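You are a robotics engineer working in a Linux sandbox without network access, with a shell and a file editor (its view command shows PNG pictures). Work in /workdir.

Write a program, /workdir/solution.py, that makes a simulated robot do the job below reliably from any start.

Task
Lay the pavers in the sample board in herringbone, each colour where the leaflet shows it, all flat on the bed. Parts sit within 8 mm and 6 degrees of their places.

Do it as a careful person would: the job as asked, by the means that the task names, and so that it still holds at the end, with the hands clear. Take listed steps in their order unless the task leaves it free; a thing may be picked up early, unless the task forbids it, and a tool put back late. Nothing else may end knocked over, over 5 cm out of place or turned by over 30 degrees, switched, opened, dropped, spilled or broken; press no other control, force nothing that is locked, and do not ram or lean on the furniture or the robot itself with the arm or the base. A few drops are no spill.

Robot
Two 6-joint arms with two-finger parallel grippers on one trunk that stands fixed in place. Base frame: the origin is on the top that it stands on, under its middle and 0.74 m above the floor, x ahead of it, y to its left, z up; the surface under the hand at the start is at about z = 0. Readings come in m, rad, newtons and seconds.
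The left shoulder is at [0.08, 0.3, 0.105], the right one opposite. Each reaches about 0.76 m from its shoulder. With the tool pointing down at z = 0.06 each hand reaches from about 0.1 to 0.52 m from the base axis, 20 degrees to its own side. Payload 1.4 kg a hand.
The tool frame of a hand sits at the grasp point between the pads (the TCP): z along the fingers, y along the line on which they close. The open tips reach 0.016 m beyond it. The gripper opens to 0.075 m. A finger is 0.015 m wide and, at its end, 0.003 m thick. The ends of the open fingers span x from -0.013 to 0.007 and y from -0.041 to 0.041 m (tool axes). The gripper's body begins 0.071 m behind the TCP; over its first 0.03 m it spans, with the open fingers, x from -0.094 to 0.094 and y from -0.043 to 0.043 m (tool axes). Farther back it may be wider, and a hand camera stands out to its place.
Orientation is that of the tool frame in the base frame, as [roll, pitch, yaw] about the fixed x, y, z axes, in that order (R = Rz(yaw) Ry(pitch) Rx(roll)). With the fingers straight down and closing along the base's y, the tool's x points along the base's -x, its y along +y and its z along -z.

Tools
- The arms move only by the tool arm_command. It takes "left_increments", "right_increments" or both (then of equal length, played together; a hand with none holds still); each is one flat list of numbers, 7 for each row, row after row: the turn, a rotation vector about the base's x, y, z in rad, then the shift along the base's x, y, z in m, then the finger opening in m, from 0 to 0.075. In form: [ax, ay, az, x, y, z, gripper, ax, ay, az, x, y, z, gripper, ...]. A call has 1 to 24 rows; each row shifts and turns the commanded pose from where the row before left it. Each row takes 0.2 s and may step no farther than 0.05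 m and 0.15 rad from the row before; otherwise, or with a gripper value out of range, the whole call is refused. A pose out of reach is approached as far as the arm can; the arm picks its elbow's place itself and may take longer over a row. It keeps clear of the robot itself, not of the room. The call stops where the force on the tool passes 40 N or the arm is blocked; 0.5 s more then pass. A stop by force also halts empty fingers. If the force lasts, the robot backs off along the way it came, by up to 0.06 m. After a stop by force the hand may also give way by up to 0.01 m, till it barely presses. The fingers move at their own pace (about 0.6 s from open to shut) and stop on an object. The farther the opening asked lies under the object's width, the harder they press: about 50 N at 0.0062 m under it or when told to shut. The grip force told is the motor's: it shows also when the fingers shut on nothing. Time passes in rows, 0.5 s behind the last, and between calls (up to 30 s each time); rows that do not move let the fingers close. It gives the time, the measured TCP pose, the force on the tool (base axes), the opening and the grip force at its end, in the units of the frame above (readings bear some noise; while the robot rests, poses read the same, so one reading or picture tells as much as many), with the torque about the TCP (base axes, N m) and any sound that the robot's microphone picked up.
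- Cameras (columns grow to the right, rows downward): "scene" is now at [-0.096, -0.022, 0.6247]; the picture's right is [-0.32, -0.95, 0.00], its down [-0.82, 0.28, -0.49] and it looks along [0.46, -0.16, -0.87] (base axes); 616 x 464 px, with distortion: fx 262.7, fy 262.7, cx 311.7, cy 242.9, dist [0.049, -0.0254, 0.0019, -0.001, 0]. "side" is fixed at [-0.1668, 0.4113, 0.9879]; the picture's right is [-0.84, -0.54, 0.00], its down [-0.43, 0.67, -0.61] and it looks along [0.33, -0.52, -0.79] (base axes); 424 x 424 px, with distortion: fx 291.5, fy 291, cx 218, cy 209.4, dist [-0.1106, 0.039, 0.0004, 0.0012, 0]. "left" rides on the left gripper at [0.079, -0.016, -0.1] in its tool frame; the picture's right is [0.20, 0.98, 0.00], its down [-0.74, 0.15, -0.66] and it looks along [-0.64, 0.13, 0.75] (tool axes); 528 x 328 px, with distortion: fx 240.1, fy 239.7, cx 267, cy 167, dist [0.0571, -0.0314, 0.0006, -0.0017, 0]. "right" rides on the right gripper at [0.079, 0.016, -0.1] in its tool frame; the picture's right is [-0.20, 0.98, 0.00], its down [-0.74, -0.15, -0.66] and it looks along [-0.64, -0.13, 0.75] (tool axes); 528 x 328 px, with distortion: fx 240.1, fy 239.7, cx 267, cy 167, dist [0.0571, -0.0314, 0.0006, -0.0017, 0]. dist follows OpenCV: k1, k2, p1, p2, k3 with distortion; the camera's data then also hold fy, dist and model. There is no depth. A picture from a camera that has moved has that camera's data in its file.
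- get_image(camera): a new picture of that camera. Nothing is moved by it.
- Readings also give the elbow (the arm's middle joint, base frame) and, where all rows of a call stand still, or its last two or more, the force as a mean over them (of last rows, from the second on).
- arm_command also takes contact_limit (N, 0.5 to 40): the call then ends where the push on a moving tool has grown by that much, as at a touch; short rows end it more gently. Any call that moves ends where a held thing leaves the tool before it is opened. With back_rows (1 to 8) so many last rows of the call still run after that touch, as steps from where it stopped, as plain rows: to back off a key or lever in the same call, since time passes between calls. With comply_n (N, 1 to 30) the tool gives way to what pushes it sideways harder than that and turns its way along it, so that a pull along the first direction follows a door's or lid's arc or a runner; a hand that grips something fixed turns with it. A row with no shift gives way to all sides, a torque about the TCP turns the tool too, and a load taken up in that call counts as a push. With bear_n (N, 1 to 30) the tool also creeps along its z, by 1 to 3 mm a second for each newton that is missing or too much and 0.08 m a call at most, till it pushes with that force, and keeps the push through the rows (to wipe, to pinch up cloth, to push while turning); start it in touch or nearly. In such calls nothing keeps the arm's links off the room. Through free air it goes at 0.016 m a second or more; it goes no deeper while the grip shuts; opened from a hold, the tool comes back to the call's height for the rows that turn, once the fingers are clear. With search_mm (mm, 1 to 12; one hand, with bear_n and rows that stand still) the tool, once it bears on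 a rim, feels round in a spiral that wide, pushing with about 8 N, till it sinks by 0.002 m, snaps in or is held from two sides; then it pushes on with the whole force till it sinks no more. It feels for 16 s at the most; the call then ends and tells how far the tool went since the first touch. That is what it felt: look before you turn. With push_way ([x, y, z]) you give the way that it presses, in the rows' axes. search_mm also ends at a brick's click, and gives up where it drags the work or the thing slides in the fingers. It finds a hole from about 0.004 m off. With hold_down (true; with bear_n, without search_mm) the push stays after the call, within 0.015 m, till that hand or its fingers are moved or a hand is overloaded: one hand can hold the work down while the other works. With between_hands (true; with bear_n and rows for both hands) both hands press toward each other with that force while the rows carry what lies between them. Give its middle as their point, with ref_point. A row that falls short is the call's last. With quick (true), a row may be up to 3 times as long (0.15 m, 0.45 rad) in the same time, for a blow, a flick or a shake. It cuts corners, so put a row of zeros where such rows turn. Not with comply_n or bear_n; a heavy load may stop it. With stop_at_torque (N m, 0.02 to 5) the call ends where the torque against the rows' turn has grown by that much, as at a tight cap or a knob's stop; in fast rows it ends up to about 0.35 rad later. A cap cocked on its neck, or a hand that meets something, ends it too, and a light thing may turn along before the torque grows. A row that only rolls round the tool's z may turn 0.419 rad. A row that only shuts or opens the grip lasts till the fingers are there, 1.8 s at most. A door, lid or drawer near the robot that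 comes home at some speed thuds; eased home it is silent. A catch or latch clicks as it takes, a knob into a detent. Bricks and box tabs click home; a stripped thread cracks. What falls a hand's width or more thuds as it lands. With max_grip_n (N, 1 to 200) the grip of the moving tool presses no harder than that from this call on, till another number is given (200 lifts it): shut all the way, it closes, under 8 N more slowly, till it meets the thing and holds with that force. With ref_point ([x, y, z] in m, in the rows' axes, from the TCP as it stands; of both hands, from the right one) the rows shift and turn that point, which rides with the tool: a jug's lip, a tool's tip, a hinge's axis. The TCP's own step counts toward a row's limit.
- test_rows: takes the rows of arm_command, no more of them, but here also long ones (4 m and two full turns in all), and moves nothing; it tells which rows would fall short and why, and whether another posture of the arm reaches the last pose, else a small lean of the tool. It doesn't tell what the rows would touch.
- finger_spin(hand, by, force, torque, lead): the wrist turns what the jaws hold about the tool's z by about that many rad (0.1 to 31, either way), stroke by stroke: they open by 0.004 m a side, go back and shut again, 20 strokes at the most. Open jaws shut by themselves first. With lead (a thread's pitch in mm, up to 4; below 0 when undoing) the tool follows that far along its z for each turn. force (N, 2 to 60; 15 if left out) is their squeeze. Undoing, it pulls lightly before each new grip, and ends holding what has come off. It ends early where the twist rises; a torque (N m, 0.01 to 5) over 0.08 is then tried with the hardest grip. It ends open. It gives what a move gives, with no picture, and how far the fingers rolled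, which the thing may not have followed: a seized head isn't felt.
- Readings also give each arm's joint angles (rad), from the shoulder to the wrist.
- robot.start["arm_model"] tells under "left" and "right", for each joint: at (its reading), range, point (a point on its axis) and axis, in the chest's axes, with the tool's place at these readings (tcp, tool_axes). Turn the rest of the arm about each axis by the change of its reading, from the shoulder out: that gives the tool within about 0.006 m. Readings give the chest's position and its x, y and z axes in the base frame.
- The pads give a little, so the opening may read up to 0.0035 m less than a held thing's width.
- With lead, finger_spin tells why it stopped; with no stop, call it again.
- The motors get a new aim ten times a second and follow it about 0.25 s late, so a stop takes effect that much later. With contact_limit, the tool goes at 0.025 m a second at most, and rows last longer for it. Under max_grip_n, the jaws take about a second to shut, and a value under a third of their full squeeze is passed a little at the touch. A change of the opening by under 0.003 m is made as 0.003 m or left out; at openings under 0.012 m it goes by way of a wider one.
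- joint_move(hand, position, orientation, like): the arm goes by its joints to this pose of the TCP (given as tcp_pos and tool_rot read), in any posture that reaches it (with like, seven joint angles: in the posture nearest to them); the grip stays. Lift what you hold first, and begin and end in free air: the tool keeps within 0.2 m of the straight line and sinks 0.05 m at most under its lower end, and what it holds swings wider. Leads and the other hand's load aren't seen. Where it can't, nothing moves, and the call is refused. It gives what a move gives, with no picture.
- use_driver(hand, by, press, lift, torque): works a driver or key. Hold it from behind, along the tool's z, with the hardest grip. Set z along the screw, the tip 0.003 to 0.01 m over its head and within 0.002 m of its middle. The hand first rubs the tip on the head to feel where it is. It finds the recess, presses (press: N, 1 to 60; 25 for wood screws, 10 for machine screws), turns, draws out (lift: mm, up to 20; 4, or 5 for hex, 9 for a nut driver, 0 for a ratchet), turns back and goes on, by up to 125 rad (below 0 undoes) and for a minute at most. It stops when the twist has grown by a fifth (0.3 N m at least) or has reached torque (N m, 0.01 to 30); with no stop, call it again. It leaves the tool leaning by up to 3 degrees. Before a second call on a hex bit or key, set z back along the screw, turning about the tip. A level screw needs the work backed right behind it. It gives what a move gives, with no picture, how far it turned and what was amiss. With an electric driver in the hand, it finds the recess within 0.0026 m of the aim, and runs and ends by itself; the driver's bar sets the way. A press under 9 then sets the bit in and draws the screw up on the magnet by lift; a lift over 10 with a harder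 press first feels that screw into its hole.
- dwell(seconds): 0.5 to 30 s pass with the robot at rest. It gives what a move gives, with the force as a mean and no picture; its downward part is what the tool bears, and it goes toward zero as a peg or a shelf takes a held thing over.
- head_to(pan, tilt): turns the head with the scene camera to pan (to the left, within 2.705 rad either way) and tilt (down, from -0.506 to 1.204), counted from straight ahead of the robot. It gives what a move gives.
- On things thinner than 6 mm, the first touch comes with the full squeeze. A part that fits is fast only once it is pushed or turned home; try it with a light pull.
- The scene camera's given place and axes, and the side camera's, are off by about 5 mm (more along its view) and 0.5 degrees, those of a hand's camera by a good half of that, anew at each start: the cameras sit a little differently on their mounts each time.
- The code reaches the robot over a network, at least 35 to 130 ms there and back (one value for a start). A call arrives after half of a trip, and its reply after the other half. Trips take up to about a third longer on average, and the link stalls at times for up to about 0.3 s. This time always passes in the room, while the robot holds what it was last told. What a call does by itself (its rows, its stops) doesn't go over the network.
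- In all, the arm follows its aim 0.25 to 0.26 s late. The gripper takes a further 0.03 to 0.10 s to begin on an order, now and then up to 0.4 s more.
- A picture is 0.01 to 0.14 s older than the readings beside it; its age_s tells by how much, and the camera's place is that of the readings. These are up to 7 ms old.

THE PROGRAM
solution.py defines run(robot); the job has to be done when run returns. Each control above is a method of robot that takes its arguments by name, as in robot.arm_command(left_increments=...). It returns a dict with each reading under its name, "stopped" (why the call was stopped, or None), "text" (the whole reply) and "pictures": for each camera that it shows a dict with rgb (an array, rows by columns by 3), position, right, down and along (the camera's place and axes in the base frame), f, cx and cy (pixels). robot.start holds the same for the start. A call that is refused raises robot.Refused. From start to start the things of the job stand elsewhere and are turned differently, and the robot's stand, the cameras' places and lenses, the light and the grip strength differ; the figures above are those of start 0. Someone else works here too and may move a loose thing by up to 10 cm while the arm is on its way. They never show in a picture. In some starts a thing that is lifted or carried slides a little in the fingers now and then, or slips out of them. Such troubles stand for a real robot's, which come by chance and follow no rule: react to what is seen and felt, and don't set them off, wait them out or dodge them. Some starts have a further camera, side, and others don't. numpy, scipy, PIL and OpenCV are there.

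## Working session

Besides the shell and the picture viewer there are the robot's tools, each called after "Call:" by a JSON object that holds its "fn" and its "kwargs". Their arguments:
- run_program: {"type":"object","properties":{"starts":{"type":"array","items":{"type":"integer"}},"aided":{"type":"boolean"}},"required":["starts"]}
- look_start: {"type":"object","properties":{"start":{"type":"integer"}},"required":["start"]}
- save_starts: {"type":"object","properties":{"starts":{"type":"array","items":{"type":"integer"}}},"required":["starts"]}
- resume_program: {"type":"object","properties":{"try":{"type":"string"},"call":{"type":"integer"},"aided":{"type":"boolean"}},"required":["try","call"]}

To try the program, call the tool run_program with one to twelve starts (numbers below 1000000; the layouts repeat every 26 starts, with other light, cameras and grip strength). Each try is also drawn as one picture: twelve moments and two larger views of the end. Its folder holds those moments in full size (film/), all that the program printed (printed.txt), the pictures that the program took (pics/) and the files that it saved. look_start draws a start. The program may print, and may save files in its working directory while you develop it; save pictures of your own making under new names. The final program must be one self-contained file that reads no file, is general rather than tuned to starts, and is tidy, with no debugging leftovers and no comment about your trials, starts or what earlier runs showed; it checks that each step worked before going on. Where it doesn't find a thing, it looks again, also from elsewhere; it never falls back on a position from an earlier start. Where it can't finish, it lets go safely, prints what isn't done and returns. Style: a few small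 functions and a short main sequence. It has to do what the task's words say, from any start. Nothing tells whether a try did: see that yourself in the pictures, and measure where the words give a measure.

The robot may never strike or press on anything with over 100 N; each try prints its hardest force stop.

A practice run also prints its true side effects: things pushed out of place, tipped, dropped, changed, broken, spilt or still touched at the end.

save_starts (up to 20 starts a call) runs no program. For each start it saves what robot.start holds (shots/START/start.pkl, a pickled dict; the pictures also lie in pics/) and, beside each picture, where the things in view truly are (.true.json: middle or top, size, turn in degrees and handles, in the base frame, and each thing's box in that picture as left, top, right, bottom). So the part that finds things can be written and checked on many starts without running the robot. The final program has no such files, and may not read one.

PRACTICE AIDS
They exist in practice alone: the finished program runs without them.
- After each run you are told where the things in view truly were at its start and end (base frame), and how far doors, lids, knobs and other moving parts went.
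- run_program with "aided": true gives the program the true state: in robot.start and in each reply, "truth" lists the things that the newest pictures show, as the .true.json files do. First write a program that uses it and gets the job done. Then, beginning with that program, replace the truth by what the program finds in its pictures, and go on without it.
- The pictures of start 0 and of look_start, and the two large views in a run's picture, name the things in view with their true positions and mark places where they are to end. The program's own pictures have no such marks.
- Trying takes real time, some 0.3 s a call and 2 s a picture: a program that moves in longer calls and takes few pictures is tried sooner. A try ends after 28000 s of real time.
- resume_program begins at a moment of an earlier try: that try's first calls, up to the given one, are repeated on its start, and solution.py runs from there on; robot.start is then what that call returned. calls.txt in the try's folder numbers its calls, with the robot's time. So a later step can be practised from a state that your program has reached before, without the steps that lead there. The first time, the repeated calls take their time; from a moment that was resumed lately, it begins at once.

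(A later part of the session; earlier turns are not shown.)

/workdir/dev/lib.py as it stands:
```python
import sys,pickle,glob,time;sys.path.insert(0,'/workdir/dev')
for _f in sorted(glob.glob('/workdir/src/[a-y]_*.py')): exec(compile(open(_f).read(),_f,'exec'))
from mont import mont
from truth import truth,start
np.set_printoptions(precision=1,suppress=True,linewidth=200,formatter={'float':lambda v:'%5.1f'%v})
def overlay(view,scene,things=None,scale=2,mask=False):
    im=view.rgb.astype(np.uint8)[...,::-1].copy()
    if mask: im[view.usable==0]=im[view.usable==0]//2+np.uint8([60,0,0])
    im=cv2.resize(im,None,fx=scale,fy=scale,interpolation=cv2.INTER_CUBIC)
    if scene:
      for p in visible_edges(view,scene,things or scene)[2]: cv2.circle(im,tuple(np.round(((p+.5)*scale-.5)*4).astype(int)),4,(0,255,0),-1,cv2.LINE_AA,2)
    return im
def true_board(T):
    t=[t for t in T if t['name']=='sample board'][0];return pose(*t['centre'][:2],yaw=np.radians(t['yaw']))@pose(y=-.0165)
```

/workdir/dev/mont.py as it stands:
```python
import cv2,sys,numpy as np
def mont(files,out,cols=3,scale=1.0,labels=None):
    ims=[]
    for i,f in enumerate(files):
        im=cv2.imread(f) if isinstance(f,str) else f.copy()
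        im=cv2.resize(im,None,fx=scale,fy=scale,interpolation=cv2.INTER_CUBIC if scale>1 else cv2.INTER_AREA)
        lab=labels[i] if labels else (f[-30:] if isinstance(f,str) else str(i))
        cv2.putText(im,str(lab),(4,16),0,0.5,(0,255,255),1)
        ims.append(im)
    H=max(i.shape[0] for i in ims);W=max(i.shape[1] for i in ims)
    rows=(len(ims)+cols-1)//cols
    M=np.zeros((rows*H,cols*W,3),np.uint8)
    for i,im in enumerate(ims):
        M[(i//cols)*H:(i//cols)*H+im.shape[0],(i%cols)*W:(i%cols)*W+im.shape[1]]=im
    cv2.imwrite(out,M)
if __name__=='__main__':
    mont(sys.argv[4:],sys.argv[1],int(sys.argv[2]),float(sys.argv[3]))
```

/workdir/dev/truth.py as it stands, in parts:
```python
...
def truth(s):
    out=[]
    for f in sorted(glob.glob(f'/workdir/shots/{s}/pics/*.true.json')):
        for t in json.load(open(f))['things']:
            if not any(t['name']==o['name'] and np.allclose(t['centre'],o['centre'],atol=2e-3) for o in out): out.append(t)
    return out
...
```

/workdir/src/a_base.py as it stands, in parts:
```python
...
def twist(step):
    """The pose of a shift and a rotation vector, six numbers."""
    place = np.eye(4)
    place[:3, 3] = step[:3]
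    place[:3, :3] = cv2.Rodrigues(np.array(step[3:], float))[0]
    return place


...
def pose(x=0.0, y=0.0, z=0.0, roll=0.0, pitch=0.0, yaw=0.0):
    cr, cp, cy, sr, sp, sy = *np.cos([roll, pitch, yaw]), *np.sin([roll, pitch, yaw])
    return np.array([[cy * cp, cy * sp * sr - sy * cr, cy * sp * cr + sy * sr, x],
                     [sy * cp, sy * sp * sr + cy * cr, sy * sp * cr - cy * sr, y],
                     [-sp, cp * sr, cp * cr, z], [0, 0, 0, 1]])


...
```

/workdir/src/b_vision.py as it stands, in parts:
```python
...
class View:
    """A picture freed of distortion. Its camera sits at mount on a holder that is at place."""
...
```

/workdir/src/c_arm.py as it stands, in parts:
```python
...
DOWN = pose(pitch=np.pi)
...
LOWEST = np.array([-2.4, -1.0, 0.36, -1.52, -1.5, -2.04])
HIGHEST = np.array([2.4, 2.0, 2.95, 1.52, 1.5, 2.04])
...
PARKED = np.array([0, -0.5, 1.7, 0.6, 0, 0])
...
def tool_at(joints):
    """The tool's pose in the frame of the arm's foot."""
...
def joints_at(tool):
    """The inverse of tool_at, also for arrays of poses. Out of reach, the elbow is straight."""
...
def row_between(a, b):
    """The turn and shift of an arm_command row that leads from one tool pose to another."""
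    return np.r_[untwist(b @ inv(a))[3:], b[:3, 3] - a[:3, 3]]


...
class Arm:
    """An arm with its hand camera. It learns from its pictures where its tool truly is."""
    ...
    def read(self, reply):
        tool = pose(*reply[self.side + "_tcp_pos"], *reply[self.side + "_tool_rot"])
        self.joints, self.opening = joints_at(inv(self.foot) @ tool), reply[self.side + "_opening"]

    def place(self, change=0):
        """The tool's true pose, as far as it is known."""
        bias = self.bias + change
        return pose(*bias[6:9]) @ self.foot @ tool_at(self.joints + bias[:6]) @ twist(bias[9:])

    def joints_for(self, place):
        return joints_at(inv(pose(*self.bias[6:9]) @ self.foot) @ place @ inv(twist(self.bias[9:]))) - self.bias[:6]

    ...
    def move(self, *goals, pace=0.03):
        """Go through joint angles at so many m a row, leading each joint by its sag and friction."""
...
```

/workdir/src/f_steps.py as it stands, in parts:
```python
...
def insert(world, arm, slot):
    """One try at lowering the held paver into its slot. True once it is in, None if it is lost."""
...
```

```bash
cd /workdir/runs/009_start19 && awk '$1<142' trace.txt | cut -c1-170 | grep -v "align held"; python ../../dev/mont.py /tmp/a.png 3 0.8 film/0[3-8]*
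```

```text
  22   38.4 !! survey 14 + 0
  22   38.4 board(0.369,-0.019,0.000,-89) red(0.293,0.534,0.013,-2) buff(0.109,0.028,0.013,1) red(0.148,0.172,0.013,6) buff(0.181,-0.019,0.013,9) red(0.437,-0.244,0.013,1
  22   38.4 ==== FILL 1 ('buff', 0, 0, -0.5, 0.3)
  22   38.4 pick left buff(0.109,0.028,0.013,-89) lean -0.15 q [-80.2   5.5 120.0  46.0  -1.3  -9.0]
  25   46.4   align cam [  3.3  -1.1   2.0  -0.2   1.2  -1.3] 0.91 sd [  8.1   8.4   1.4   0.8   0.8   2.1]
  27   48.5   align cam [  0.7  -0.1  -0.7  -0.2   0.2   0.1] 0.90 sd [  1.1   1.1   0.6   0.7   0.5   1.0]
  29   50.2   align cam [  0.1   0.2   0.3   0.2  -0.3   0.2] 0.90 sd [  0.9   0.8   0.4   0.5   0.4   0.8]
  33   55.0 picked hold [  0.2  -0.7   2.6  -0.1  -9.0  -0.4] tips [ -1.1   0.6   3.1] bias [  0.3   0.3   0.4   0.3   0.2   0.6] [ -2.1   0.1   0.6]
  35   60.5   align cam [ -1.1  -4.1  -4.5   1.1  -1.4  -2.4] 0.92 sd [  1.0   1.1   2.0   0.5   0.5   0.3]
  37   62.6   align cam [  0.9  -2.0   0.4  -0.1   0.0   0.1] 0.91 sd [  0.8   0.8   1.5   0.4   0.4   0.2]
  37   62.6 lower 51 err [  2.4  -1.0  52.3  -0.3  -0.1   0.1] miss 2.5 1.4 lag [  6.7   9.5   6.8 -12.1   8.8 -13.6]
  39   63.9   align cam [  0.3  -0.0   0.3   0.1  -0.0   0.0] 0.92 sd [  0.6   0.6   1.3   0.3   0.3   0.2]
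  39   63.9 lower 51 err [  1.0   1.1  52.3   0.2  -0.1  -0.0] miss 1.2 1.5 lag [  7.3 -24.5  20.5 -19.2   9.2 -14.7]
  41   65.8   align cam [  0.0  -0.1   0.2   0.0   0.1   0.0] 0.92 sd [  0.7   0.5   1.1   0.3   0.3   0.2]
  41   65.8 lower 41 err [ -0.4  -1.4  37.2  -0.7   0.0  -0.5] miss 1.8 4.1 lag [  6.7 -27.3   7.8  -8.3  11.6  -6.0]
  43   67.4   align cam [  0.1   0.1  -0.0   0.0   0.0   0.0] 0.92 sd [  0.6   0.5   1.0   0.2   0.2   0.2]
  43   67.4 lower 41 err [  0.5   2.3  39.4   0.4  -0.1   0.2] miss 2.5 1.8 lag [  6.0 -33.4  -4.7  -5.5  11.3   7.8]
  45   68.7   align cam [ -0.0   0.0   0.1   0.0  -0.0   0.0] 0.92 sd [  0.6   0.4   0.9   0.2   0.2   0.2]
  45   68.7 lower 41 err [ -1.4  -1.9  40.5  -0.8   0.4   0.4] miss 2.3 1.0 lag [  5.2 -36.5  -4.1  -0.4   7.0   2.2]
  47   70.1   align cam [ -0.1   0.0  -0.1   0.0  -0.0  -0.0] 0.92 sd [  0.5   0.4   0.9   0.2   0.2   0.2]
  47   70.1 lower 41 err [ -0.9   0.3  40.0  -0.0   0.2  -0.0] miss 0.9 1.1 lag [  4.5 -37.6  11.8 -11.1   4.9 -14.0]
  49   71.4   align cam [ -0.0   0.1  -0.0   0.0   0.0  -0.0] 0.92 sd [  0.5   0.4   0.8   0.2   0.2   0.2]
  49   71.4 lower 41 err [ -0.8   0.2  40.1  -0.0   0.2  -0.1] miss 0.9 0.9 lag [  3.6 -39.5  11.0 -10.0   2.9 -12.0]
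  51   74.3   align cam [ -0.3   0.4  -0.2  -0.0   0.0  -0.1] 0.92 sd [  0.5   0.4   0.8   0.2   0.2   0.2]
  51   74.3 lower 32 err [ -0.7   0.0  34.7  -0.1   0.0  -0.1] miss 0.7 2.8 lag [  4.0 -36.2  13.8 -13.0   1.4  -9.0]
  53   76.8   align cam [ -0.2   0.2  -0.1  -0.1   0.1   0.0] 0.92 sd [  0.5   0.4   0.8   0.2   0.2   0.2]
  53   76.8 lower 28 err [ -0.4  -4.5  32.5  -2.8  -0.2   0.4] miss 5.3 4.7 lag [  2.1 -34.1  11.7 -12.0   4.1   3.6]
  53   76.8 !! insert False
  57   82.1   align cam [ -0.4   0.7  -0.2   0.1  -0.1  -0.3] 0.92 sd [  0.6   0.5   1.1   0.3   0.3   0.2]
  57   82.1 lower 51 err [  1.6   4.6  47.0   1.9  -0.3  -0.0] miss 5.1 5.0 lag [ -7.3 -44.2  20.5 -22.9  10.2 -10.3]
  59   83.8   align cam [ -0.5   0.7  -0.2  -0.1  -0.1  -0.0] 0.92 sd [  0.6   0.5   1.0   0.2   0.3   0.2]
  59   83.8 lower 51 err [ -0.1   1.2  50.7   1.4  -0.0  -0.2] miss 1.6 0.9 lag [ -4.2   2.3 -24.4  14.5 -11.0  -9.7]
  61   85.7   align cam [  0.5  -1.6   0.5   0.0  -0.1   0.1] 0.91 sd [  0.5   0.4   0.9   0.2   0.2   0.2]
  61   85.7 lower 41 err [  0.5   0.2  46.1   0.3  -0.1  -0.1] miss 0.6 5.2 lag [  3.6  10.3   1.8  -5.9 -13.2  -7.0]
  63   87.2   align cam [  0.2   0.0  -0.1  -0.0  -0.0   0.0] 0.92 sd [  0.5   0.4   0.8   0.2   0.2   0.2]
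  63   87.2 lower 41 err [  1.5  -0.2  43.7  -0.1  -0.0  -0.1] miss 1.5 2.7 lag [  5.7   7.3  15.8 -16.4 -12.9  -7.8]
  65   88.7   align cam [  0.5  -0.3   0.3  -0.0   0.0   0.1] 0.92 sd [  0.5   0.4   0.8   0.2   0.2   0.2]
  65   88.7 lower 41 err [  1.9   0.0  41.3  -0.1  -0.1  -0.1] miss 1.9 0.5 lag [  7.1 -24.8  21.6 -17.0 -10.8  -8.3]
  67   90.0   align cam [  0.1  -0.6   0.0   0.1   0.0  -0.0] 0.92 sd [  0.5   0.4   0.8   0.2   0.2   0.1]
  67   90.0 lower 41 err [  0.1  -1.1  37.2  -0.4   0.2   0.0] miss 1.2 4.0 lag [  7.8 -29.8  14.6 -13.5   3.8  -8.9]
  69   91.5   align cam [  0.1  -0.2   0.0   0.0   0.0   0.0] 0.92 sd [  0.5   0.4   0.7   0.2   0.2   0.1]
  69   91.5 lower 41 err [ -1.0  -1.5  37.7  -0.7   0.2   0.1] miss 1.8 3.6 lag [  6.3 -32.3 -13.6   3.5   3.3  -9.9]
  71   93.9   align cam [ -0.2   0.1  -0.2   0.0   0.0  -0.0] 0.92 sd [  0.5   0.4   0.7   0.2   0.2   0.1]
  71   93.9 lower 32 err [  0.5   2.0  36.1   0.1  -0.2   0.1] miss 2.0 4.2 lag [  5.0 -36.7  26.1 -22.5   5.1 -11.2]
  71   93.9 !! insert False
  75   99.3   align cam [  0.1   0.2  -0.0   0.1  -0.0  -0.1] 0.92 sd [  0.7   0.5   1.1   0.3   0.3   0.2]
  75   99.3 lower 51 err [ -0.7   0.3  47.3   0.1   0.0   0.1] miss 0.8 3.7 lag [  1.9 -36.1  11.7 -10.1   6.2  -8.5]
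  77  100.8   align cam [ -0.3   0.2  -0.2   0.0  -0.1  -0.0] 0.91 sd [  0.6   0.5   1.0   0.2   0.3   0.2]
  77  100.8 lower 51 err [ -0.9   0.1  51.7   0.4  -0.1   0.1] miss 1.0 0.9 lag [  0.7  -3.4  -9.5   2.6   5.8  -8.3]
  79  102.9   align cam [ -0.3   0.7  -0.3   0.0   0.0  -0.1] 0.92 sd [  0.5   0.4   0.9   0.2   0.2   0.2]
  79  102.9 lower 41 err [ -0.4   1.2  44.8   0.3  -0.1   0.0] miss 1.2 4.0 lag [  1.3   4.6  10.0  -8.6   3.2  -7.8]
  81  104.4   align cam [  0.0   0.1  -0.1  -0.0  -0.0   0.0] 0.92 sd [  0.5   0.4   0.8   0.2   0.2   0.2]
  81  104.4 lower 41 err [ -0.9  -0.0  41.8   0.0  -0.1   0.0] miss 0.9 0.8 lag [ -1.2   8.0   6.5  -6.6   5.1  -5.8]
  83  105.7   align cam [ -0.2   0.3  -0.1   0.0  -0.0  -0.0] 0.92 sd [  0.5   0.4   0.8   0.2   0.2   0.2]
  83  105.7 lower 41 err [ -0.6  -0.0  41.8  -0.0  -0.1  -0.0] miss 0.6 0.9 lag [ -2.3  10.7   4.1  -4.9   6.2  -3.0]
  85  108.8   align cam [ -0.3   0.3  -0.2  -0.0   0.0  -0.0] 0.92 sd [  0.5   0.4   0.8   0.2   0.2   0.2]
  85  108.8 lower 32 err [  0.1   1.4  35.7  -0.1  -0.1  -0.0] miss 1.4 3.8 lag [ -3.1   6.5  25.0 -21.1   8.1  -1.6]
  87  111.5   align cam [  0.5   0.0   0.9  -0.1   0.2  -0.0] 0.92 sd [  0.5   0.3   0.7   0.2   0.2   0.2]
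  87  111.5 lower 28 err [  0.3  -4.0  26.4  -1.5   0.2  -0.1] miss 4.4 2.3 lag [ -0.8 -25.4  19.3 -20.0   8.6  -1.5]
  89  114.0   align cam [  0.0  -0.7  -0.0  -0.0   0.1  -0.0] 0.91 sd [  0.5   0.3   0.7   0.2   0.2   0.1]
  89  114.0 lower 14 err [  0.2  -4.0  25.8  -1.4   0.1  -0.2] miss 4.4 2.7 lag [ -0.5 -30.9  19.7 -32.6  16.3  -0.8]
  94  119.6   align cam [ -0.6   0.5   0.0   0.2  -0.3  -0.1] 0.90 0.81 sd [  0.5   0.4   0.6   0.2   0.3   0.1]
  94  119.6 laid True -0.3,1.1,-0.6
  94  119.6 ==== FILL 2 ('dark', 0, 1.5, -0.5, 1.3)
  94  119.6 pick right dark(0.420,-0.352,0.013,-15) lean -0.00 q [ -8.9  32.1  84.9  63.0  -0.0  -6.3]
  97  129.3   align cam [  7.3 -20.7  -9.1   1.0   0.1   0.7] 0.12 sd [  8.2   8.6   2.5   1.9   1.9   2.1]
  97  129.3 !! pick failed
 119  166.0 !! survey 13 + 1
 119  166.0 board(0.369,-0.019,0.000,-89) red(0.295,0.534,0.013,-1) red(0.149,0.173,0.013,6) buff(0.182,-0.018,0.013,9) red(0.437,-0.243,0.013,11) buff(0.310,0.249,0.013,
 119  166.0 pick right dark(0.273,-0.310,0.013,29) lean -0.00 q [  2.5  -0.5 127.1  53.3  -0.0  26.8]
 121  172.8   align cam [  0.6  -0.3   0.7  -0.3  -0.1   0.4] 0.89 sd [  8.2   8.2   0.6   1.2   0.6   2.2]
 123  175.0   align cam [ -0.1   0.1  -1.0  -0.7   0.1   0.0] 0.88 sd [  1.0   1.1   0.4   0.8   0.3   1.0]
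 125  176.7   align cam [ -0.3  -0.1  -0.5  -0.1   0.1  -0.1] 0.86 sd [  0.8   0.8   0.3   0.6   0.2   0.8]
 129  181.9 picked hold [  0.5   0.5   2.9  -0.2   0.7   0.1] tips [  0.0  -0.6   0.9] bias [ -0.3   0.1   0.3   0.2   0.8  -0.1] [  2.3  -1.4   1.5]
 137  196.1   align cam [ -1.8  -0.9   5.3  -0.1   1.2  -0.0] 0.67 sd [  2.8   2.9   0.6   0.8   0.5   1.1]
 137  196.1 !! relay True
 137  196.1 pick left dark(0.100,0.060,0.013,-45) lean -0.00 q [-75.6   6.0 119.9  54.2  -0.0  28.1]
 138  197.4 !! right hand out of reach, approached as far as the arm can row 3 (row 3: the arm would meet the robot's body; short by 0.01 m and 0.0 rad)
 139  202.4 !! left hand out of reach, approached as far as the arm can row 22 (row 22: the arm would meet the other arm; short by 0.007 m and 0.017 rad
 140  202.4   align cam [  0.7   4.9   2.9  -0.7   0.1   0.1] 0.55 sd [  4.6   4.6   1.7   0.9   1.0   1.0]
 140  202.4 !! pick failed
```

View /tmp/a.png

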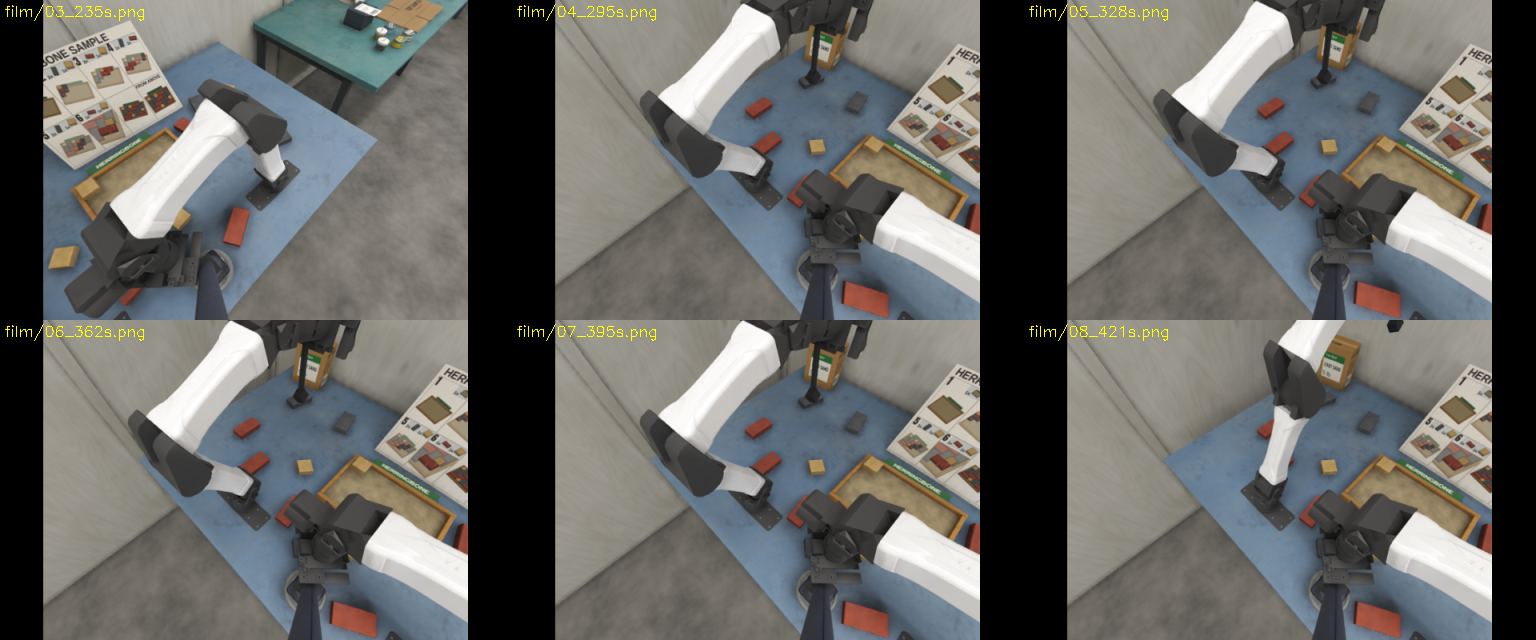

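```bash
cd /workdir && cat > dev/v11.py <<'EOF'
exec(open('dev/lib.py').read())
np.set_printoptions(formatter={'float':lambda v:'%4.0f'%v})
L=pickle.load(open(sys.argv[1]+'/log.pkl','rb'));side=sys.argv[2];lo,hi=int(sys.argv[3]),int(sys.argv[4])
class R: pass
r=R();r.start=L[0][2];a=Arm(r,side);C=tool_at(a.joints);c0=a.joints;q0=a.joints
for i in range(1,hi):
    n,k,o=L[i]
    if n=='arm_command' and side+'_increments' in k:
        rows=np.reshape(k[side+'_increments'],(-1,7));a.read(o)
        for w in rows: C[:3,:3]=twist([0,0,0,*w[:3]])[:3,:3]@C[:3,:3];C[:3,3]+=w[3:6]
        if o['stopped'] or any('out of' in x for x in o): C=tool_at(a.joints)
        c=joints_at(C);s=''
        if L[i+1][0]=='get_image':
            p=L[i+1][2]['pictures'][side];q=joints_at(inv(a.foot)@View(p).place@inv(a.mount));s=(q-a.joints)*1e3
        if i>=lo: print(i,'%2d'%len(rows),'dc',(c-c0)*1e3,'dq',(a.joints-q0)*1e3,'lag',(c-a.joints)*1e3,'creep',s)
        c0=c;q0=a.joints
print(p['position'],p['right'],p['age_s'])
EOF
python dev/v11.py runs/009_start19 left 22 95
```

```text
23 24 dc [-1412  570  197  462  -49 -155] dq [-1406  546  200  426  -42 -151] lag [  -3   13    9   11  -11   -8] creep 
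24  1 dc [   0    0    0    0    0    0] dq [   0   -0    0   -0   -0   -0] lag [  -3   13    9   11  -11   -8] creep [  -3   -1   -1    2   -4    3]
26  7 dc [  21   19  135 -168   -6  -72] dq [  12   20  132 -147   -7  -68] lag [   6   12   11  -10   -9  -13] creep [  -2   -1   -1    3   -3    1]
28  5 dc [   1   29   64 -103   -2   -4] dq [  -2   32   61 -101    1   -6] lag [   9    9   15  -13  -12  -11] creep [  -2   -2   -0    1   -4    2]
30  1 dc [   0    0    0    0    0    0] dq [   1    0    0   -2   -2    1] lag [   8    9   15  -11  -10  -12] creep 
31  7 dc [   0  -80 -150  195   -0   -0] dq [   4  -51 -114  171   -1   -4] lag [   4  -20  -22   13   -8   -8] creep 
32  3 dc [ -14    1  -18   12    2   22] dq [  -5    0  -17   13    1    8] lag [  -5  -19  -24   12   -7    7] creep [  -3   -1   -1    1   -3    4]
34 24 dc [ 949  634 -867  270  121  657] dq [ 946  605 -872  276  108  658] lag [  -2   10  -18    7    5    6] creep [  -0    0   -2    2   -1   -0]
36  7 dc [  16   26   24  -19    4  -60] dq [   6   26   -1   -0    0  -40] lag [   7    9    7  -12    9  -14] creep [  -1   -1    0   -0   -0   -1]
38  3 dc [   5  -36   15  -13    2   -6] dq [   4   -2    1   -6    2   -5] lag [   7  -25   20  -19    9  -15] creep [  -0   -1    1   -1   -2   -2]
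40  6 dc [   1   -3   50  -43    0   -0] dq [   1   -1   63  -54   -2   -9] lag [   7  -27    8   -8   12   -6] creep [  -0   -1    0   -0    0   -1]
42  4 dc [  -1   -7  -23    1    6   27] dq [  -0   -1  -10   -2    6   13] lag [   6  -33   -5   -5   11    8] creep [  -0   -1   -1    1   -1   -0]
44  3 dc [  -1   -2   -3   23   -2   -3] dq [   0    1   -3   18    2    3] lag [   5  -36   -4   -0    7    2] creep [  -0   -2    2   -2   -0   -2]
46  4 dc [  -1   -8   28  -30   -1  -23] dq [  -0   -7   12  -20    1   -7] lag [   4  -38   12  -11    5  -14] creep [  -0   -3    3   -2   -1   -1]
48  3 dc [  -1   -2   -1    2   -2    2] dq [  -0    0   -1    1    0    0] lag [   4  -39   11  -10    3  -12] creep [  -0   -3    4   -2   -1   -2]
50 11 dc [  -1   -1   33  -34   -2    2] dq [  -1   -4   31  -31   -0   -1] lag [   4  -36   14  -13    1   -9] creep [  -0   -0   -2    2   -1   -1]
52  9 dc [  -1    1   25  -27    1   22] dq [   0   -1   27  -28   -2    9] lag [   2  -34   12  -12    4    4] creep [  -1    1   -4    3    1   -0]
54  6 dc [   0    1 -139  132    0    0] dq [   1    0 -114  114    2   -1] lag [   1  -33  -14    6    2    4] creep 
55  3 dc [  -1    1   -6    5   -2    1] dq [  -1    0   -7   10   -1    1] lag [   1  -33  -13   -0    2    5] creep 
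56  7 dc [ -17  -34  119 -127   24  -21] dq [  -8  -23   85 -104   15   -7] lag [  -7  -44   20  -23   10  -10] creep [  -1   -0   -1    1   -1    1]
58  5 dc [   2   47  -61   70  -25   -0] dq [  -1    0  -16   33   -4   -1] lag [  -4    2  -24   15  -11  -10] creep [  -0    1   -4    3   -1   -1]
60  6 dc [  13   21   23  -16  -11    1] dq [   6   13   -4    4   -8   -2] lag [   4   10    2   -6  -13   -7] creep [  -1    0   -2    1   -1    0]
62  4 dc [   2    4   13  -12   -2    0] dq [  -1    7   -1   -2   -2    1] lag [   6    7   16  -16  -13   -8] creep [   0    0   -2    1   -1   -0]
64  4 dc [   3  -33   16  -14    0   -1] dq [   2   -1   10  -13   -2   -1] lag [   7  -25   22  -17  -11   -8] creep [  -1   -2    2   -1   -0    0]
66  3 dc [   2   -5   10   -6   19   -1] dq [   2   -0   17   -9    4   -0] lag [   8  -30   15  -14    4   -9] creep [   0   -2    2   -2   -1   -1]
68  4 dc [   2   -5  -25   16   -1   -2] dq [   3   -2    3   -1   -0   -1] lag [   6  -32  -14    3    3  -10] creep [  -0   -0   -2    2   -1   -1]
70  8 dc [  -1   -5   49  -50    2   -1] dq [   0   -1    9  -24   -0   -0] lag [   5  -37   26  -22    5  -11] creep [  -0    1   -3    0   -1   -1]
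72  6 dc [  -0   35 -146  135    0    0] dq [   1    3 -102  103   -0   -2] lag [   4   -4  -18    9    5   -9] creep 
73  3 dc [  -1    2  -25   19   -0    2] dq [  -1    0  -45   32   -0    2] lag [   3   -3    1   -4    5   -9] creep 
74  9 dc [  -3  -41  116  -91    2    0] dq [  -1   -8  105  -84    1    0] lag [   2  -36   12  -10    6   -9] creep [  -0   -2    1   -1   -2   -1]
76  4 dc [  -1   33  -38   31   -1    0] dq [  -0    0  -16   18   -1    0] lag [   1   -3  -10    3    6   -8] creep [   0   -0   -1    1   -1   -2]
78  6 dc [  -1    8   47  -43   -2    0] dq [  -2    0   27  -32    1   -0] lag [   1    5   10   -9    3   -8] creep [   0    0   -2    2   -2   -1]
80  4 dc [  -2    4    9   -6   -0    2] dq [   1    0   13   -8   -2   -0] lag [  -1    8    7   -7    5   -6] creep [  -1   -0   -2    2   -0   -0]
82  3 dc [  -2    3   -2   -0    1    2] dq [  -1    0    1   -2    0   -1] lag [  -2   11    4   -5    6   -3] creep [  -1   -1   -1    2   -0    1]
84 12 dc [  -2    3   35  -37    2    2] dq [  -1    7   14  -20    0    1] lag [  -3    7   25  -21    8   -2] creep [  -1    1   -4    3   -0   -0]
86 10 dc [  -2  -35   38  -34    2    2] dq [  -4   -3   44  -35    2    2] lag [  -1  -25   19  -20    9   -2] creep [  -1   -1    1   -1   -1   -1]
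88  9 dc [   1  -14   17  -28    8   -0] dq [   1   -8   17  -16    1   -1] lag [  -1  -31   20  -33   16   -1] creep [   0    0   -0    0   -2   -0]
90  1 dc [   0    0    0    0    0    0] dq [   0   -1    2  -21    0   -1] lag [  -1  -30   17  -12   16   -0] creep 
91  7 dc [   0    3 -201  192    0   -0] dq [  -0    1 -171  171    4    0] lag [  -1  -28  -12   10   12   -0] creep 
92  3 dc [   0    1  -10    8  -20    1] dq [   1    0  -18   16   -4   -0] lag [  -2  -27   -5    1   -5    1] creep 
93  1 dc [   0    0    0    0    0    0] dq [  -2   -1   -3    2    1   -0] lag [   0  -27   -1   -1   -6    1] creep [  -1   -1   -0    1    0    1]
[   0    0    0] [  -0    1   -0] 0.052
```

```bash
cd /workdir/runs/009_start19 && awk '$1<95' trace.txt | cut -c1-120 | grep "align held" | sed -n '1,30p'; python - <<'EOF'
import cv2,sys
sys.path.insert(0,'/workdir/dev');from mont import mont
mont([cv2.imread(f'ov00{n}h.jpg')[100:420,380:700] for n in (35,51,53,57,85,87)],'/tmp/a.png',3,1.6,[35,51,53,57,85,87])
EOF
```

```text
  33   55.0   align held [  0.7   0.7  -0.3   0.0   0.1   0.4] 0.89 sd [  0.4   0.3   0.4   0.6   0.6   0.5]
  35   60.5   align held [ -1.4  -0.3   0.9   0.0   0.2   0.0] 0.61 sd [  0.5   0.2   0.5   0.3   0.6   0.2]
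  37   62.6   align held [ -0.2  -0.1   0.1   0.0   0.2   0.0] 0.65 sd [  0.5   0.2   0.5   0.3   0.6   0.2]
  39   63.9   align held [  0.2  -0.0  -0.1   0.0  -0.1  -0.0] 0.54 sd [  0.6   0.2   0.6   0.3   0.6   0.2]
  41   65.8   align held [ -0.8  -0.1   0.6  -0.1   0.3   0.0] 0.66 sd [  0.5   0.2   0.5   0.3   0.6   0.2]
  43   67.4   align held [  0.6   0.1  -0.4   0.0  -0.3  -0.0] 0.56 sd [  0.7   0.2   0.6   0.3   0.6   0.2]
  45   68.7   align held [ -0.8  -0.1   0.6  -0.0   0.4   0.0] 0.71 sd [  0.4   0.2   0.5   0.3   0.6   0.2]
  47   70.1   align held [  0.2   0.0  -0.2   0.0  -0.0  -0.0] 0.64 sd [  0.5   0.2   0.5   0.3   0.6   0.2]
  49   71.4   align held [ -0.1  -0.1   0.1   0.0  -0.0  -0.0] 0.67 sd [  0.5   0.2   0.5   0.3   0.6   0.2]
  51   74.3   align held [ -0.5   0.0   0.4  -0.0   0.2  -0.0] 0.67 sd [  0.5   0.2   0.5   0.3   0.6   0.2]
  53   76.8   align held [ -4.5   0.1   4.1  -0.0   2.7  -0.0] 0.70 sd [  0.4   0.2   0.4   0.3   0.5   0.2]
  57   82.1   align held [  4.5  -0.2  -3.6  -0.0  -2.3   0.0] 0.63 sd [  0.5   0.2   0.5   0.3   0.6   0.2]
  59   83.8   align held [  0.5  -0.1  -0.5   0.0  -0.4  -0.0] 0.62 sd [  0.5   0.2   0.5   0.3   0.6   0.2]
  61   85.7   align held [ -0.3  -0.2   0.3   0.0   0.3   0.0] 0.64 sd [  0.5   0.2   0.5   0.3   0.6   0.2]
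  63   87.2   align held [ -0.2  -0.2   0.3   0.0   0.1   0.0] 0.61 sd [  0.5   0.2   0.5   0.3   0.6   0.2]
  65   88.7   align held [ -0.2  -0.1   0.1  -0.0   0.2   0.0] 0.57 sd [  0.5   0.2   0.5   0.3   0.6   0.2]
  67   90.0   align held [  0.0  -0.0   0.0  -0.0  -0.0   0.0] 0.58 sd [  0.5   0.2   0.5   0.3   0.6   0.2]
  69   91.5   align held [ -0.4  -0.1   0.4   0.0   0.2   0.0] 0.62 sd [  0.5   0.2   0.5   0.3   0.6   0.2]
  71   93.9   align held [ -0.1   0.2   0.1   0.0   0.1  -0.0] 0.63 sd [  0.5   0.2   0.6   0.3   0.6   0.2]
  75   99.3   align held [  0.6  -0.0  -0.7   0.0  -0.4  -0.0] 0.65 sd [  0.4   0.2   0.5   0.3   0.6   0.2]
  77  100.8   align held [  0.0  -0.0   0.2  -0.1  -0.3   0.0] 0.54 sd [  0.6   0.2   0.6   0.3   0.6   0.2]
  79  102.9   align held [ -0.0  -0.0  -0.1   0.0   0.3  -0.0] 0.65 sd [  0.5   0.2   0.5   0.3   0.6   0.2]
  81  104.4   align held [ -0.1  -0.1   0.2   0.0   0.1   0.0] 0.62 sd [  0.5   0.2   0.5   0.3   0.6   0.2]
  83  105.7   align held [ -0.2  -0.1   0.2   0.0   0.1   0.0] 0.61 sd [  0.5   0.2   0.5   0.3   0.6   0.2]
  85  108.8   align held [  0.1   0.1  -0.1  -0.0  -0.0   0.0] 0.63 sd [  0.5   0.2   0.6   0.3   0.6   0.2]
  87  111.5   align held [ -1.9   0.0   1.6  -0.0   1.0   0.0] 0.73 sd [  0.4   0.2   0.4   0.3   0.5   0.2]
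  89  114.0   align held [ -0.1   0.2   0.2   0.0   0.2  -0.0] 0.74 sd [  0.4   0.2   0.4   0.3   0.5   0.2]
```

View /tmp/a.png

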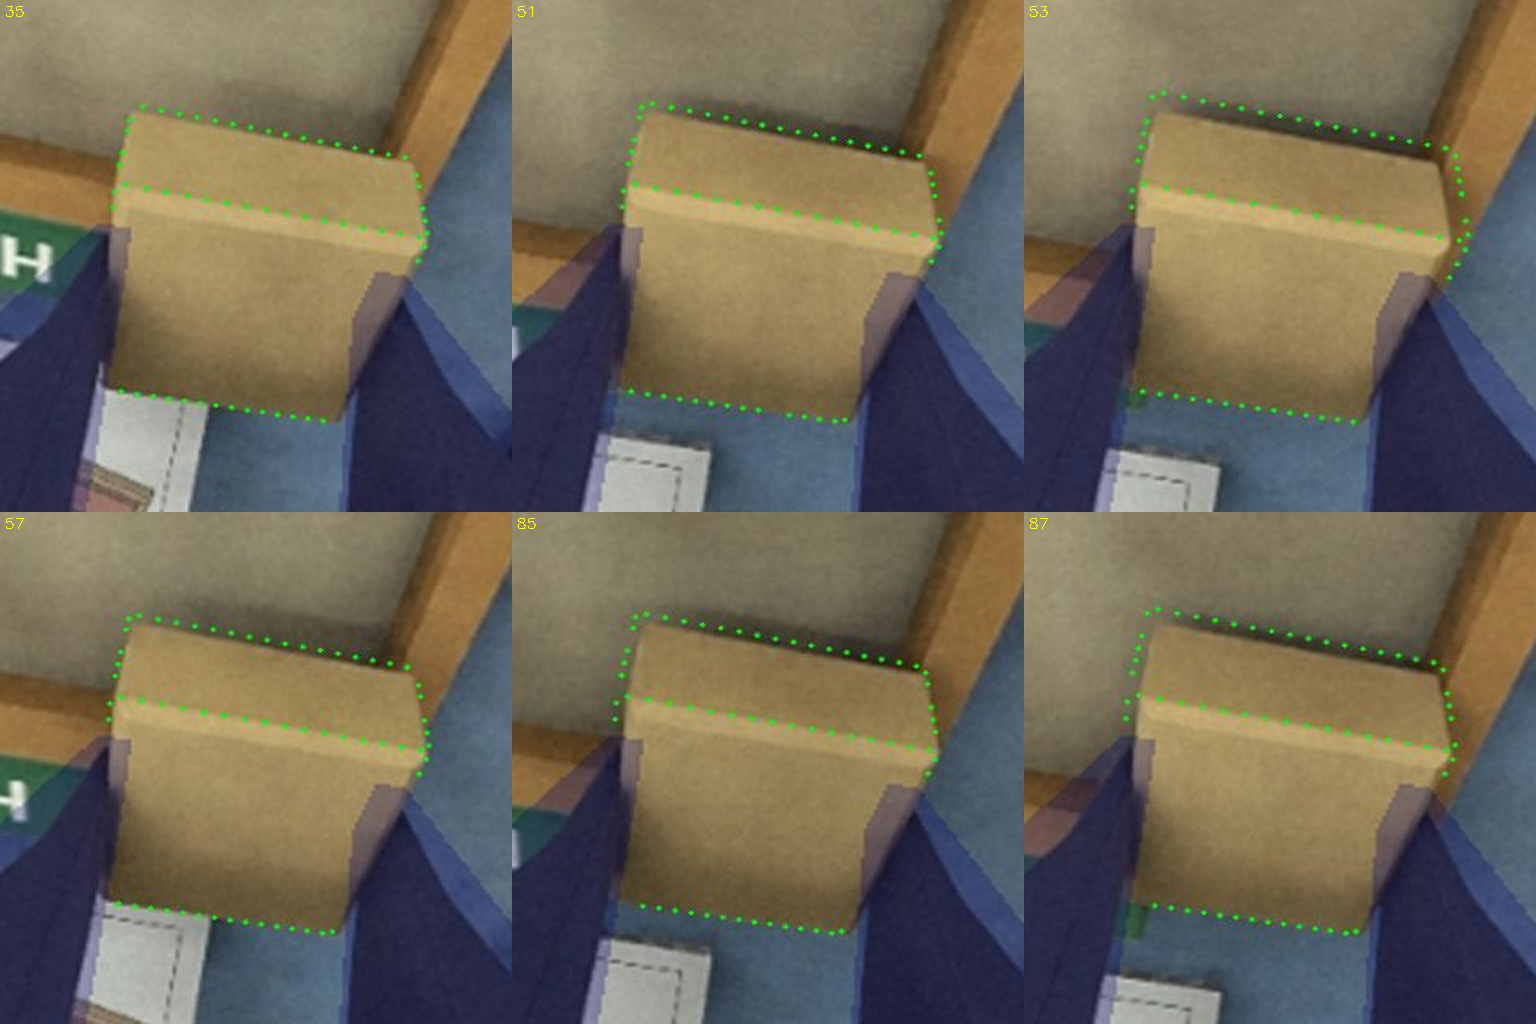

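```bash
cd /workdir && cat src/a_base.py src/b_vision.py src/c_arm.py > solution.py && cat >> solution.py <<'EOF'

def run(robot):
    import pickle
    out=[]
    arms=[Arm(robot,s) for s in('left','right')]
    for a in arms: a.move(PARKED,pace=.035)
    a=arms[1]
    a.move(a.joints_for(pose(.25,-.2,.1)@DOWN))
    for z in(.03,.11):
      for az in(30,0,-35,-70,-100):
        for yaw in range(-60,241,30):
          for lean in(0,.3,-.3) if z<.1 else (0,):
            P=[pose(r*np.cos(np.radians(az)),r*np.sin(np.radians(az)),z,yaw=np.radians(yaw))@DOWN@pose(pitch=lean) for r in np.arange(.23,.05,-.01)]
            q=a.joints_for(np.array(P));ok=((q>LOWEST+.03)&(q<HIGHEST-.03)).all(1)
            if not ok[10]: continue
            P=[p for p,o in zip(P,ok) if o]
            T=[a.foot@tool_at(a.command)]+[a.foot@tool_at(j) for j in np.linspace(a.command,a.joints_for(P[0]),4)[1:]]+P[1:]
            rows=[[*row_between(u,v),.075] for u,v in zip(T,T[1:])]
            r=robot.test_rows(right_increments=np.ravel(rows).tolist());out.append((z,az,yaw,lean,T[1:],{k:v for k,v in r.items() if k!='pictures'}))
    pickle.dump(out,open('t.pkl','wb'));print(len(out),out[3][5])
EOF
python -m py_compile solution.py
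```

```text
(no output)
```

Call:
{"fn": "run_program", "kwargs": {"starts": [19], "aided": true}}

```text
start 19: the program ran to its end; ended at 17 s after 164 calls; force stops 0; side effects: none; picture: runs/010_start19/film.png
truly, at the start (base frame, m): sample board middle [0.386, -0.017, 0.013], turned -89.0 degrees; clay paver middle [0.148, 0.17, 0.013], turned -174.0 degrees; clay paver middle [0.042, -0.12, 0.013], turned 121.0 degrees; clay paver middle [0.292, 0.531, 0.013], turned 179.0 degrees; clay paver middle [0.436, -0.242, 0.013], turned 11.0 degrees; clay paver middle [0.191, 0.38, 0.013], turned -1.0 degrees; clay paver middle [0.272, -0.31, 0.013], turned 29.0 degrees; clay paver middle [0.569, 0.496, 0.013], turned -15.0 degrees; clay paver middle [0.168, -0.431, 0.013], turned 71.0 degrees; clay paver middle [0.594, 0.277, 0.013], turned 14.0 degrees; clay paver middle [0.42, -0.348, 0.013], turned -16.0 degrees; half paver middle [0.181, -0.02, 0.013], turned -81.0 degrees; half paver middle [0.109, 0.03, 0.013], turned 1.0 degrees; half paver middle [0.309, 0.249, 0.013], turned 51.0 degrees; half paver middle [0.488, -0.48, 0.013], turned -152.0 degrees; leaflet middle [0.655, -0.09, 0.133], turned -91.0 degrees
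truly, at the end (base frame, m): sample board middle [0.386, -0.017, 0.013], turned -89.0 degrees; clay paver middle [0.148, 0.17, 0.013], turned -174.0 degrees; clay paver middle [0.042, -0.12, 0.013], turned 121.0 degrees; clay paver middle [0.292, 0.531, 0.013], turned 179.0 degrees; clay paver middle [0.436, -0.242, 0.013], turned 11.0 degrees; clay paver middle [0.191, 0.38, 0.013], turned -1.0 degrees; clay paver middle [0.272, -0.31, 0.013], turned 29.0 degrees; clay paver middle [0.569, 0.496, 0.013], turned -15.0 degrees; clay paver middle [0.168, -0.431, 0.013], turned 71.0 degrees; clay paver middle [0.594, 0.277, 0.013], turned 14.0 degrees; clay paver middle [0.42, -0.348, 0.013], turned -16.0 degrees; half paver middle [0.181, -0.02, 0.013], turned -81.0 degrees; half paver middle [0.109, 0.03, 0.013], turned 1.0 degrees; half paver middle [0.309, 0.249, 0.013], turned 51.0 degrees; half paver middle [0.488, -0.48, 0.013], turned -152.0 degrees; leaflet middle [0.655, -0.09, 0.133], turned -91.0 degrees
t's body; short by 0.012 m and 0.0 rad; no clear posture reaches the last pose from here)", 'right hand would fall short': "row 20 (row 20: the arm would meet the robot's body; short by 0.012 m and 0.0 rad; no clear posture reaches the last pose from here)", 'truth': [{'name': 'sample board', 'centre': [0.386, -0.017, 0.013], 'size': [0.338, 0.267, 0.026], 'yaw': -89.0, 'tilt': 0, 'foot_top_z': [0.0, 0.026]}, {'name': 'clay paver', 'centre': [0.148, 0.17, 0.013], 'size': [0.102, 0.05, 0.025], 'yaw': -174.0, 'tilt': 0, 'foot_top_z': [0.0, 0.025]}, {'name': 'clay paver', 'centre': [0.042, -0.12, 0.013], 'size': [0.102, 0.05, 0.025], 'yaw': 121.0, 'tilt': 0, 'foot_top_z': [0.0, 0.025]}, {'name': 'clay paver', 'centre': [0.292, 0.531, 0.013], 'size': [0.102, 0.05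, 0.025], 'yaw': 179.0, 'tilt': 0, 'foot_top_z': [0.0, 0.025]}, {'name': 'clay paver', 'centre': [0.436, -0.242, 0.013], 'size': [0.102, 0.05, 0.025], 'yaw': 11.0, 'tilt': 0, 'foot_top_z': [0.0, 0.025]}, {'name': 'clay paver', 'centre': [0.191, 0.38, 0.013], 'size': [0.102, 0.05, 0.025], 'yaw': -1.0, 'tilt': 0, 'foot_top_z': [0.0, 0.025]}, {'name': 'clay paver', 'centre': [0.272, -0.31, 0.013], 'size': [0.102, 0.05, 0.025], 'yaw': 29.0, 'tilt': 0, 'foot_top_z': [0.0, 0.025]}, {'name': 'clay paver', 'centre': [0.569, 0.496, 0.013], 'size': [0.102, 0.05, 0.025], 'yaw': -15.0, 'tilt': 0, 'foot_top_z': [0.0, 0.025]}, {'name': 'clay paver', 'centre': [0.168, -0.431, 0.013], 'size': [0.102, 0.05, 0.025], 'yaw': 71.0, 'tilt': 0, 'foot_top_z': [0.0, 0.025]}, {'name': 'clay paver', 'centre': [0.594, 0.277, 0.013], 'size': [0.102, 0.05, 0.025], 'yaw': 14.0, 'tilt': 0, 'foot_top_z': [0.0, 0.025]}, {'name': 'clay paver', 'centre': [0.42, -0.348, 0.013], 'size': [0.102, 0.05, 0.025], 'yaw': -16.0, 'tilt': 0, 'foot_top_z': [0.0, 0.025]}, {'name': 'half paver', 'centre': [0.181, -0.02, 0.013], 'size': [0.05, 0.05, 0.025], 'yaw': -81.0, 'tilt': 0, 'foot_top_z': [0.0, 0.025]}, {'name': 'half paver', 'centre': [0.109, 0.03, 0.013], 'size': [0.05, 0.05, 0.025], 'yaw': 1.0, 'tilt': 0, 'foot_top_z': [0.0, 0.025]}, {'name': 'half paver', 'centre': [0.309, 0.249, 0.013], 'size': [0.05, 0.05, 0.025], 'yaw': 51.0, 'tilt': 0, 'foot_top_z': [0.0, 0.025]}, {'name': 'half paver', 'centre': [0.488, -0.48, 0.013], 'size': [0.05, 0.05, 0.025], 'yaw': -152.0, 'tilt': 0, 'foot_top_z': [0.0, 0.025]}, {'name': 'leaflet', 'centre': [0.655, -0.09, 0.133], 'size': [0.42, 0.193, 0.265], 'yaw': -91.0, 'tilt': 0, 'foot_top_z': [0.0, 0.265]}]}
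```

```bash
cd /workdir && cat > dev/v12.py <<'EOF'
exec(open('dev/lib.py').read())
import re
from scipy.optimize import least_squares,differential_evolution
O=pickle.load(open('runs/010_start19/t.pkl','rb'));D=[];tab={}
for z,az,yaw,lean,T,r in O:
    t=r.get('right hand would fall short','');m=re.match(r'row (\d+)',t)
    if not m: D.append((T[-1],0));tab.setdefault((z,az,lean),[]).append(f'{yaw}:-');continue
    k=int(m.group(1))-1
    if 'body' not in t: tab.setdefault((z,az,lean),[]).append(f'{yaw}:?'+t[14:40]);continue
    if k>3: D.append((T[k-1],0));D.append((T[k],1))
    tab.setdefault((z,az,lean),[]).append(f'{yaw}:{norm(T[k][:2,3])*100:.0f}'+('*' if k<=3 else ''))
for k,v in tab.items(): print(k,' '.join(v))
T=np.array([d[0] for d in D]);y=np.array([d[1] for d in D]);pickle.dump((T,y),open('/tmp/pole.pkl','wb'))
EOF
python dev/v12.py
```

```text
(0.03, 30, 0) -30:9 0:6 30:10 60:6 90:9 120:10 150:11 180:14
(0.03, 30, 0.3) -30:8 0:6 30:6 120:9 150:12 180:15
(0.03, 30, -0.3) -30:- 0:7 30:14 60:11 90:9 120:10 150:10 180:10
(0.03, 0, 0) -30:6 0:10 30:8 60:9 90:9 120:10 150:14 180:11
(0.03, 0, 0.3) -30:6 0:- 30:6 60:8 90:9 120:12 150:15 180:14
(0.03, 0, -0.3) -30:- 0:14 30:7 60:9 90:9 120:10 150:10 180:8
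(0.03, -35, 0) -30:10 0:8 30:9 60:9 90:11 120:13 150:11 180:14
(0.03, -35, 0.3) -30:- 0:7 30:9 60:10 90:12 120:15 150:14 180:23* 210:11
(0.03, -35, -0.3) -30:15 0:7 30:9 60:9 90:10 120:9 150:7 180:10
(0.03, -70, 0) -30:23* 0:23* 30:23* 60:23* 90:22* 120:22* 150:22* 180:23* 210:24*
(0.03, -70, 0.3) -30:25* 0:23* 30:23* 60:23* 90:23* 120:22* 150:22* 180:22* 210:21*
(0.03, -70, -0.3) 0:22* 30:23* 60:23* 90:23* 120:23* 150:24* 180:25*
(0.03, -100, 0) 0:19* 30:16* 60:16* 90:23* 120:13 150:19* 180:17* 210:8 240:-
(0.03, -100, 0.3) 0:17* 30:16* 60:16* 90:23* 120:15* 150:14* 180:13*
(0.03, -100, -0.3) 30:20* 60:20* 90:20* 120:20* 150:15* 180:16* 210:21*
(0.11, 30, 0) -30:- 0:- 30:8 60:- 90:- 120:6 150:7 180:10
(0.11, 0, 0) -30:- 0:7 30:- 60:- 90:6 120:6 150:10 180:8
(0.11, -35, 0) -30:- 0:7 30:- 60:6 90:6 120:10 150:8 180:10
(0.11, -70, 0) -30:- 0:23* 30:23* 60:7 90:23* 120:23* 150:23* 180:21* 210:8
(0.11, -100, 0) 0:8 30:8 60:13 90:15 120:15 150:12 180:9 210:8 240:-
```

```bash
cd /workdir && cat > dev/v13.py <<'EOF'
exec(open('dev/lib.py').read())
T,y=pickle.load(open('/tmp/pole.pkl','rb'))
POST=np.array([(0,0,z) for z in np.arange(0,.26,.03)])
def room(T,mid,half,POST=POST):
    loc=(POST-T[...,None,:3,3])@T[...,:3,:3]
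    return norm(np.maximum(abs(loc-mid)-half,0),axis=-1).min(-1)
np.set_printoptions(formatter={'float':lambda v:'%3.0f'%v})
d=room(T,[0.002,0,-.135],[.097,.045,.065]);print(np.sort(d[y==1])[::-1][:40]*1e3)
i=np.argsort(-d*y)[:12]
for k in i: print(T[k,:3,3]*1e3,'%.0f %.0f'%(d[k]*1e3,norm(T[k,:2,3])*1e3),np.degrees(Rotation.from_matrix((T[k]@inv(DOWN))[:3,:3]).as_euler('xyz')))
for s in range(26):
    for t in truth(s):
        if 'paver' in t['name']:
            c=np.array(t['centre']);r=norm(c[:2]);rf=min(norm(c[:2]-[.06,.3]),norm(c[:2]-[.06,-.3]))
            if r<.14 or rf<.15: print(s,t['name'][:4],c*1e3,'r %.0f rf %.0f'%(r*1e3,rf*1e3),'rel yaw %.0f'%((t['yaw']-np.degrees(np.arctan2(c[1],c[0]))+90)%180-90),end=' | ')
EOF
python dev/v13.py
```

```text
[ 68  59  59  55  55  55  55  55  53  53  50  45  45  45  45  45  45  45  44  42  42  42  40  39  37  37  37  37  36  36  34  34  33  33  33  33  33  30  30  27]
[-21 -118 110] 68 120 [  0   0 150]
[120   0  30] 59 120 [  0  17 120]
[104  60  30] 59 120 [  0  17 150]
[-26 -148 110] 55 150 [  0   0 120]
[ 87  50  30] 55 100 [ -0 -17 120]
[ 87  50  30] 55 100 [  0   0 120]
[ 90 -63  30] 55 110 [  0  17 -150]
[ 82 -57  30] 55 100 [ -0  17  60]
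[ 98 -69  30] 53 120 [ -0  17  90]
[-26 -148 110] 53 150 [  0   0  90]
[ 95  55  30] 50 110 [  0   0 150]
[ 90 -63  30] 45 110 [  0   0  90]
0 clay [ 45 -122  13] r 130 rf 179 rel yaw -47 | 0 half [141 -199  13] r 244 rf 129 rel yaw -63 | 1 clay [114 -10  13] r 114 rf 295 rel yaw 81 | 2 clay [194 -362  13] r 411 rf 148 rel yaw -8 | 2 half [101 -164  13] r 193 rf 142 rel yaw -46 | 3 half [ 76 114  13] r 137 rf 187 rel yaw 67 | 4 half [ 99  30  13] r 103 rf 273 rel yaw -11 | 6 clay [176 279  13] r 330 rf 118 rel yaw 60 | 7 clay [166 -333  13] r 372 rf 111 rel yaw -38 | 7 half [166 215  13] r 272 rf 136 rel yaw -12 | 8 half [106  22  13] r 108 rf 282 rel yaw 8 | 9 clay [126 -15  13] r 127 rf 293 rel yaw 77 | 9 half [ 68 -155  13] r 169 rf 145 rel yaw -12 | 10 clay [120 166  13] r 205 rf 147 rel yaw -6 | 11 clay [111   5  13] r 111 rf 299 rel yaw -75 | 11 half [179 -343  13] r 387 rf 127 rel yaw -66 | 12 clay [127  48  13] r 136 rf 261 rel yaw -30 | 15 clay [172 -263  13] r 314 rf 118 rel yaw 14 | 15 half [152 217  13] r 265 rf 124 rel yaw -47 | 16 half [138 177  13] r 224 rf 146 rel yaw 38 | 17 clay [179 358  13] r 400 rf 132 rel yaw -49 | 17 clay [124  17  13] r 125 rf 290 rel yaw 31 | 18 half [ 30 106  13] r 110 rf 196 rel yaw 62 | 18 half [112 -55  13] r 125 rf 250 rel yaw 13 | 19 clay [ 42 -120  13] r 127 rf 181 rel yaw 12 | 19 half [109  30  13] r 113 rf 274 rel yaw -14 | 20 half [148 212  13] r 259 rf 124 rel yaw -76 | 21 half [139 192  13] r 237 rf 134 rel yaw -31 | 23 half [125 -168  13] r 209 rf 147 rel yaw -49 | 24 clay [ -4 -104  13] r 104 rf 206 rel yaw 67 | 25 clay [ 67 -120  13] r 137 rf 180 rel yaw -18 | 25 half [157 -215  13] r 266 rf 129 rel yaw 29 | 
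```

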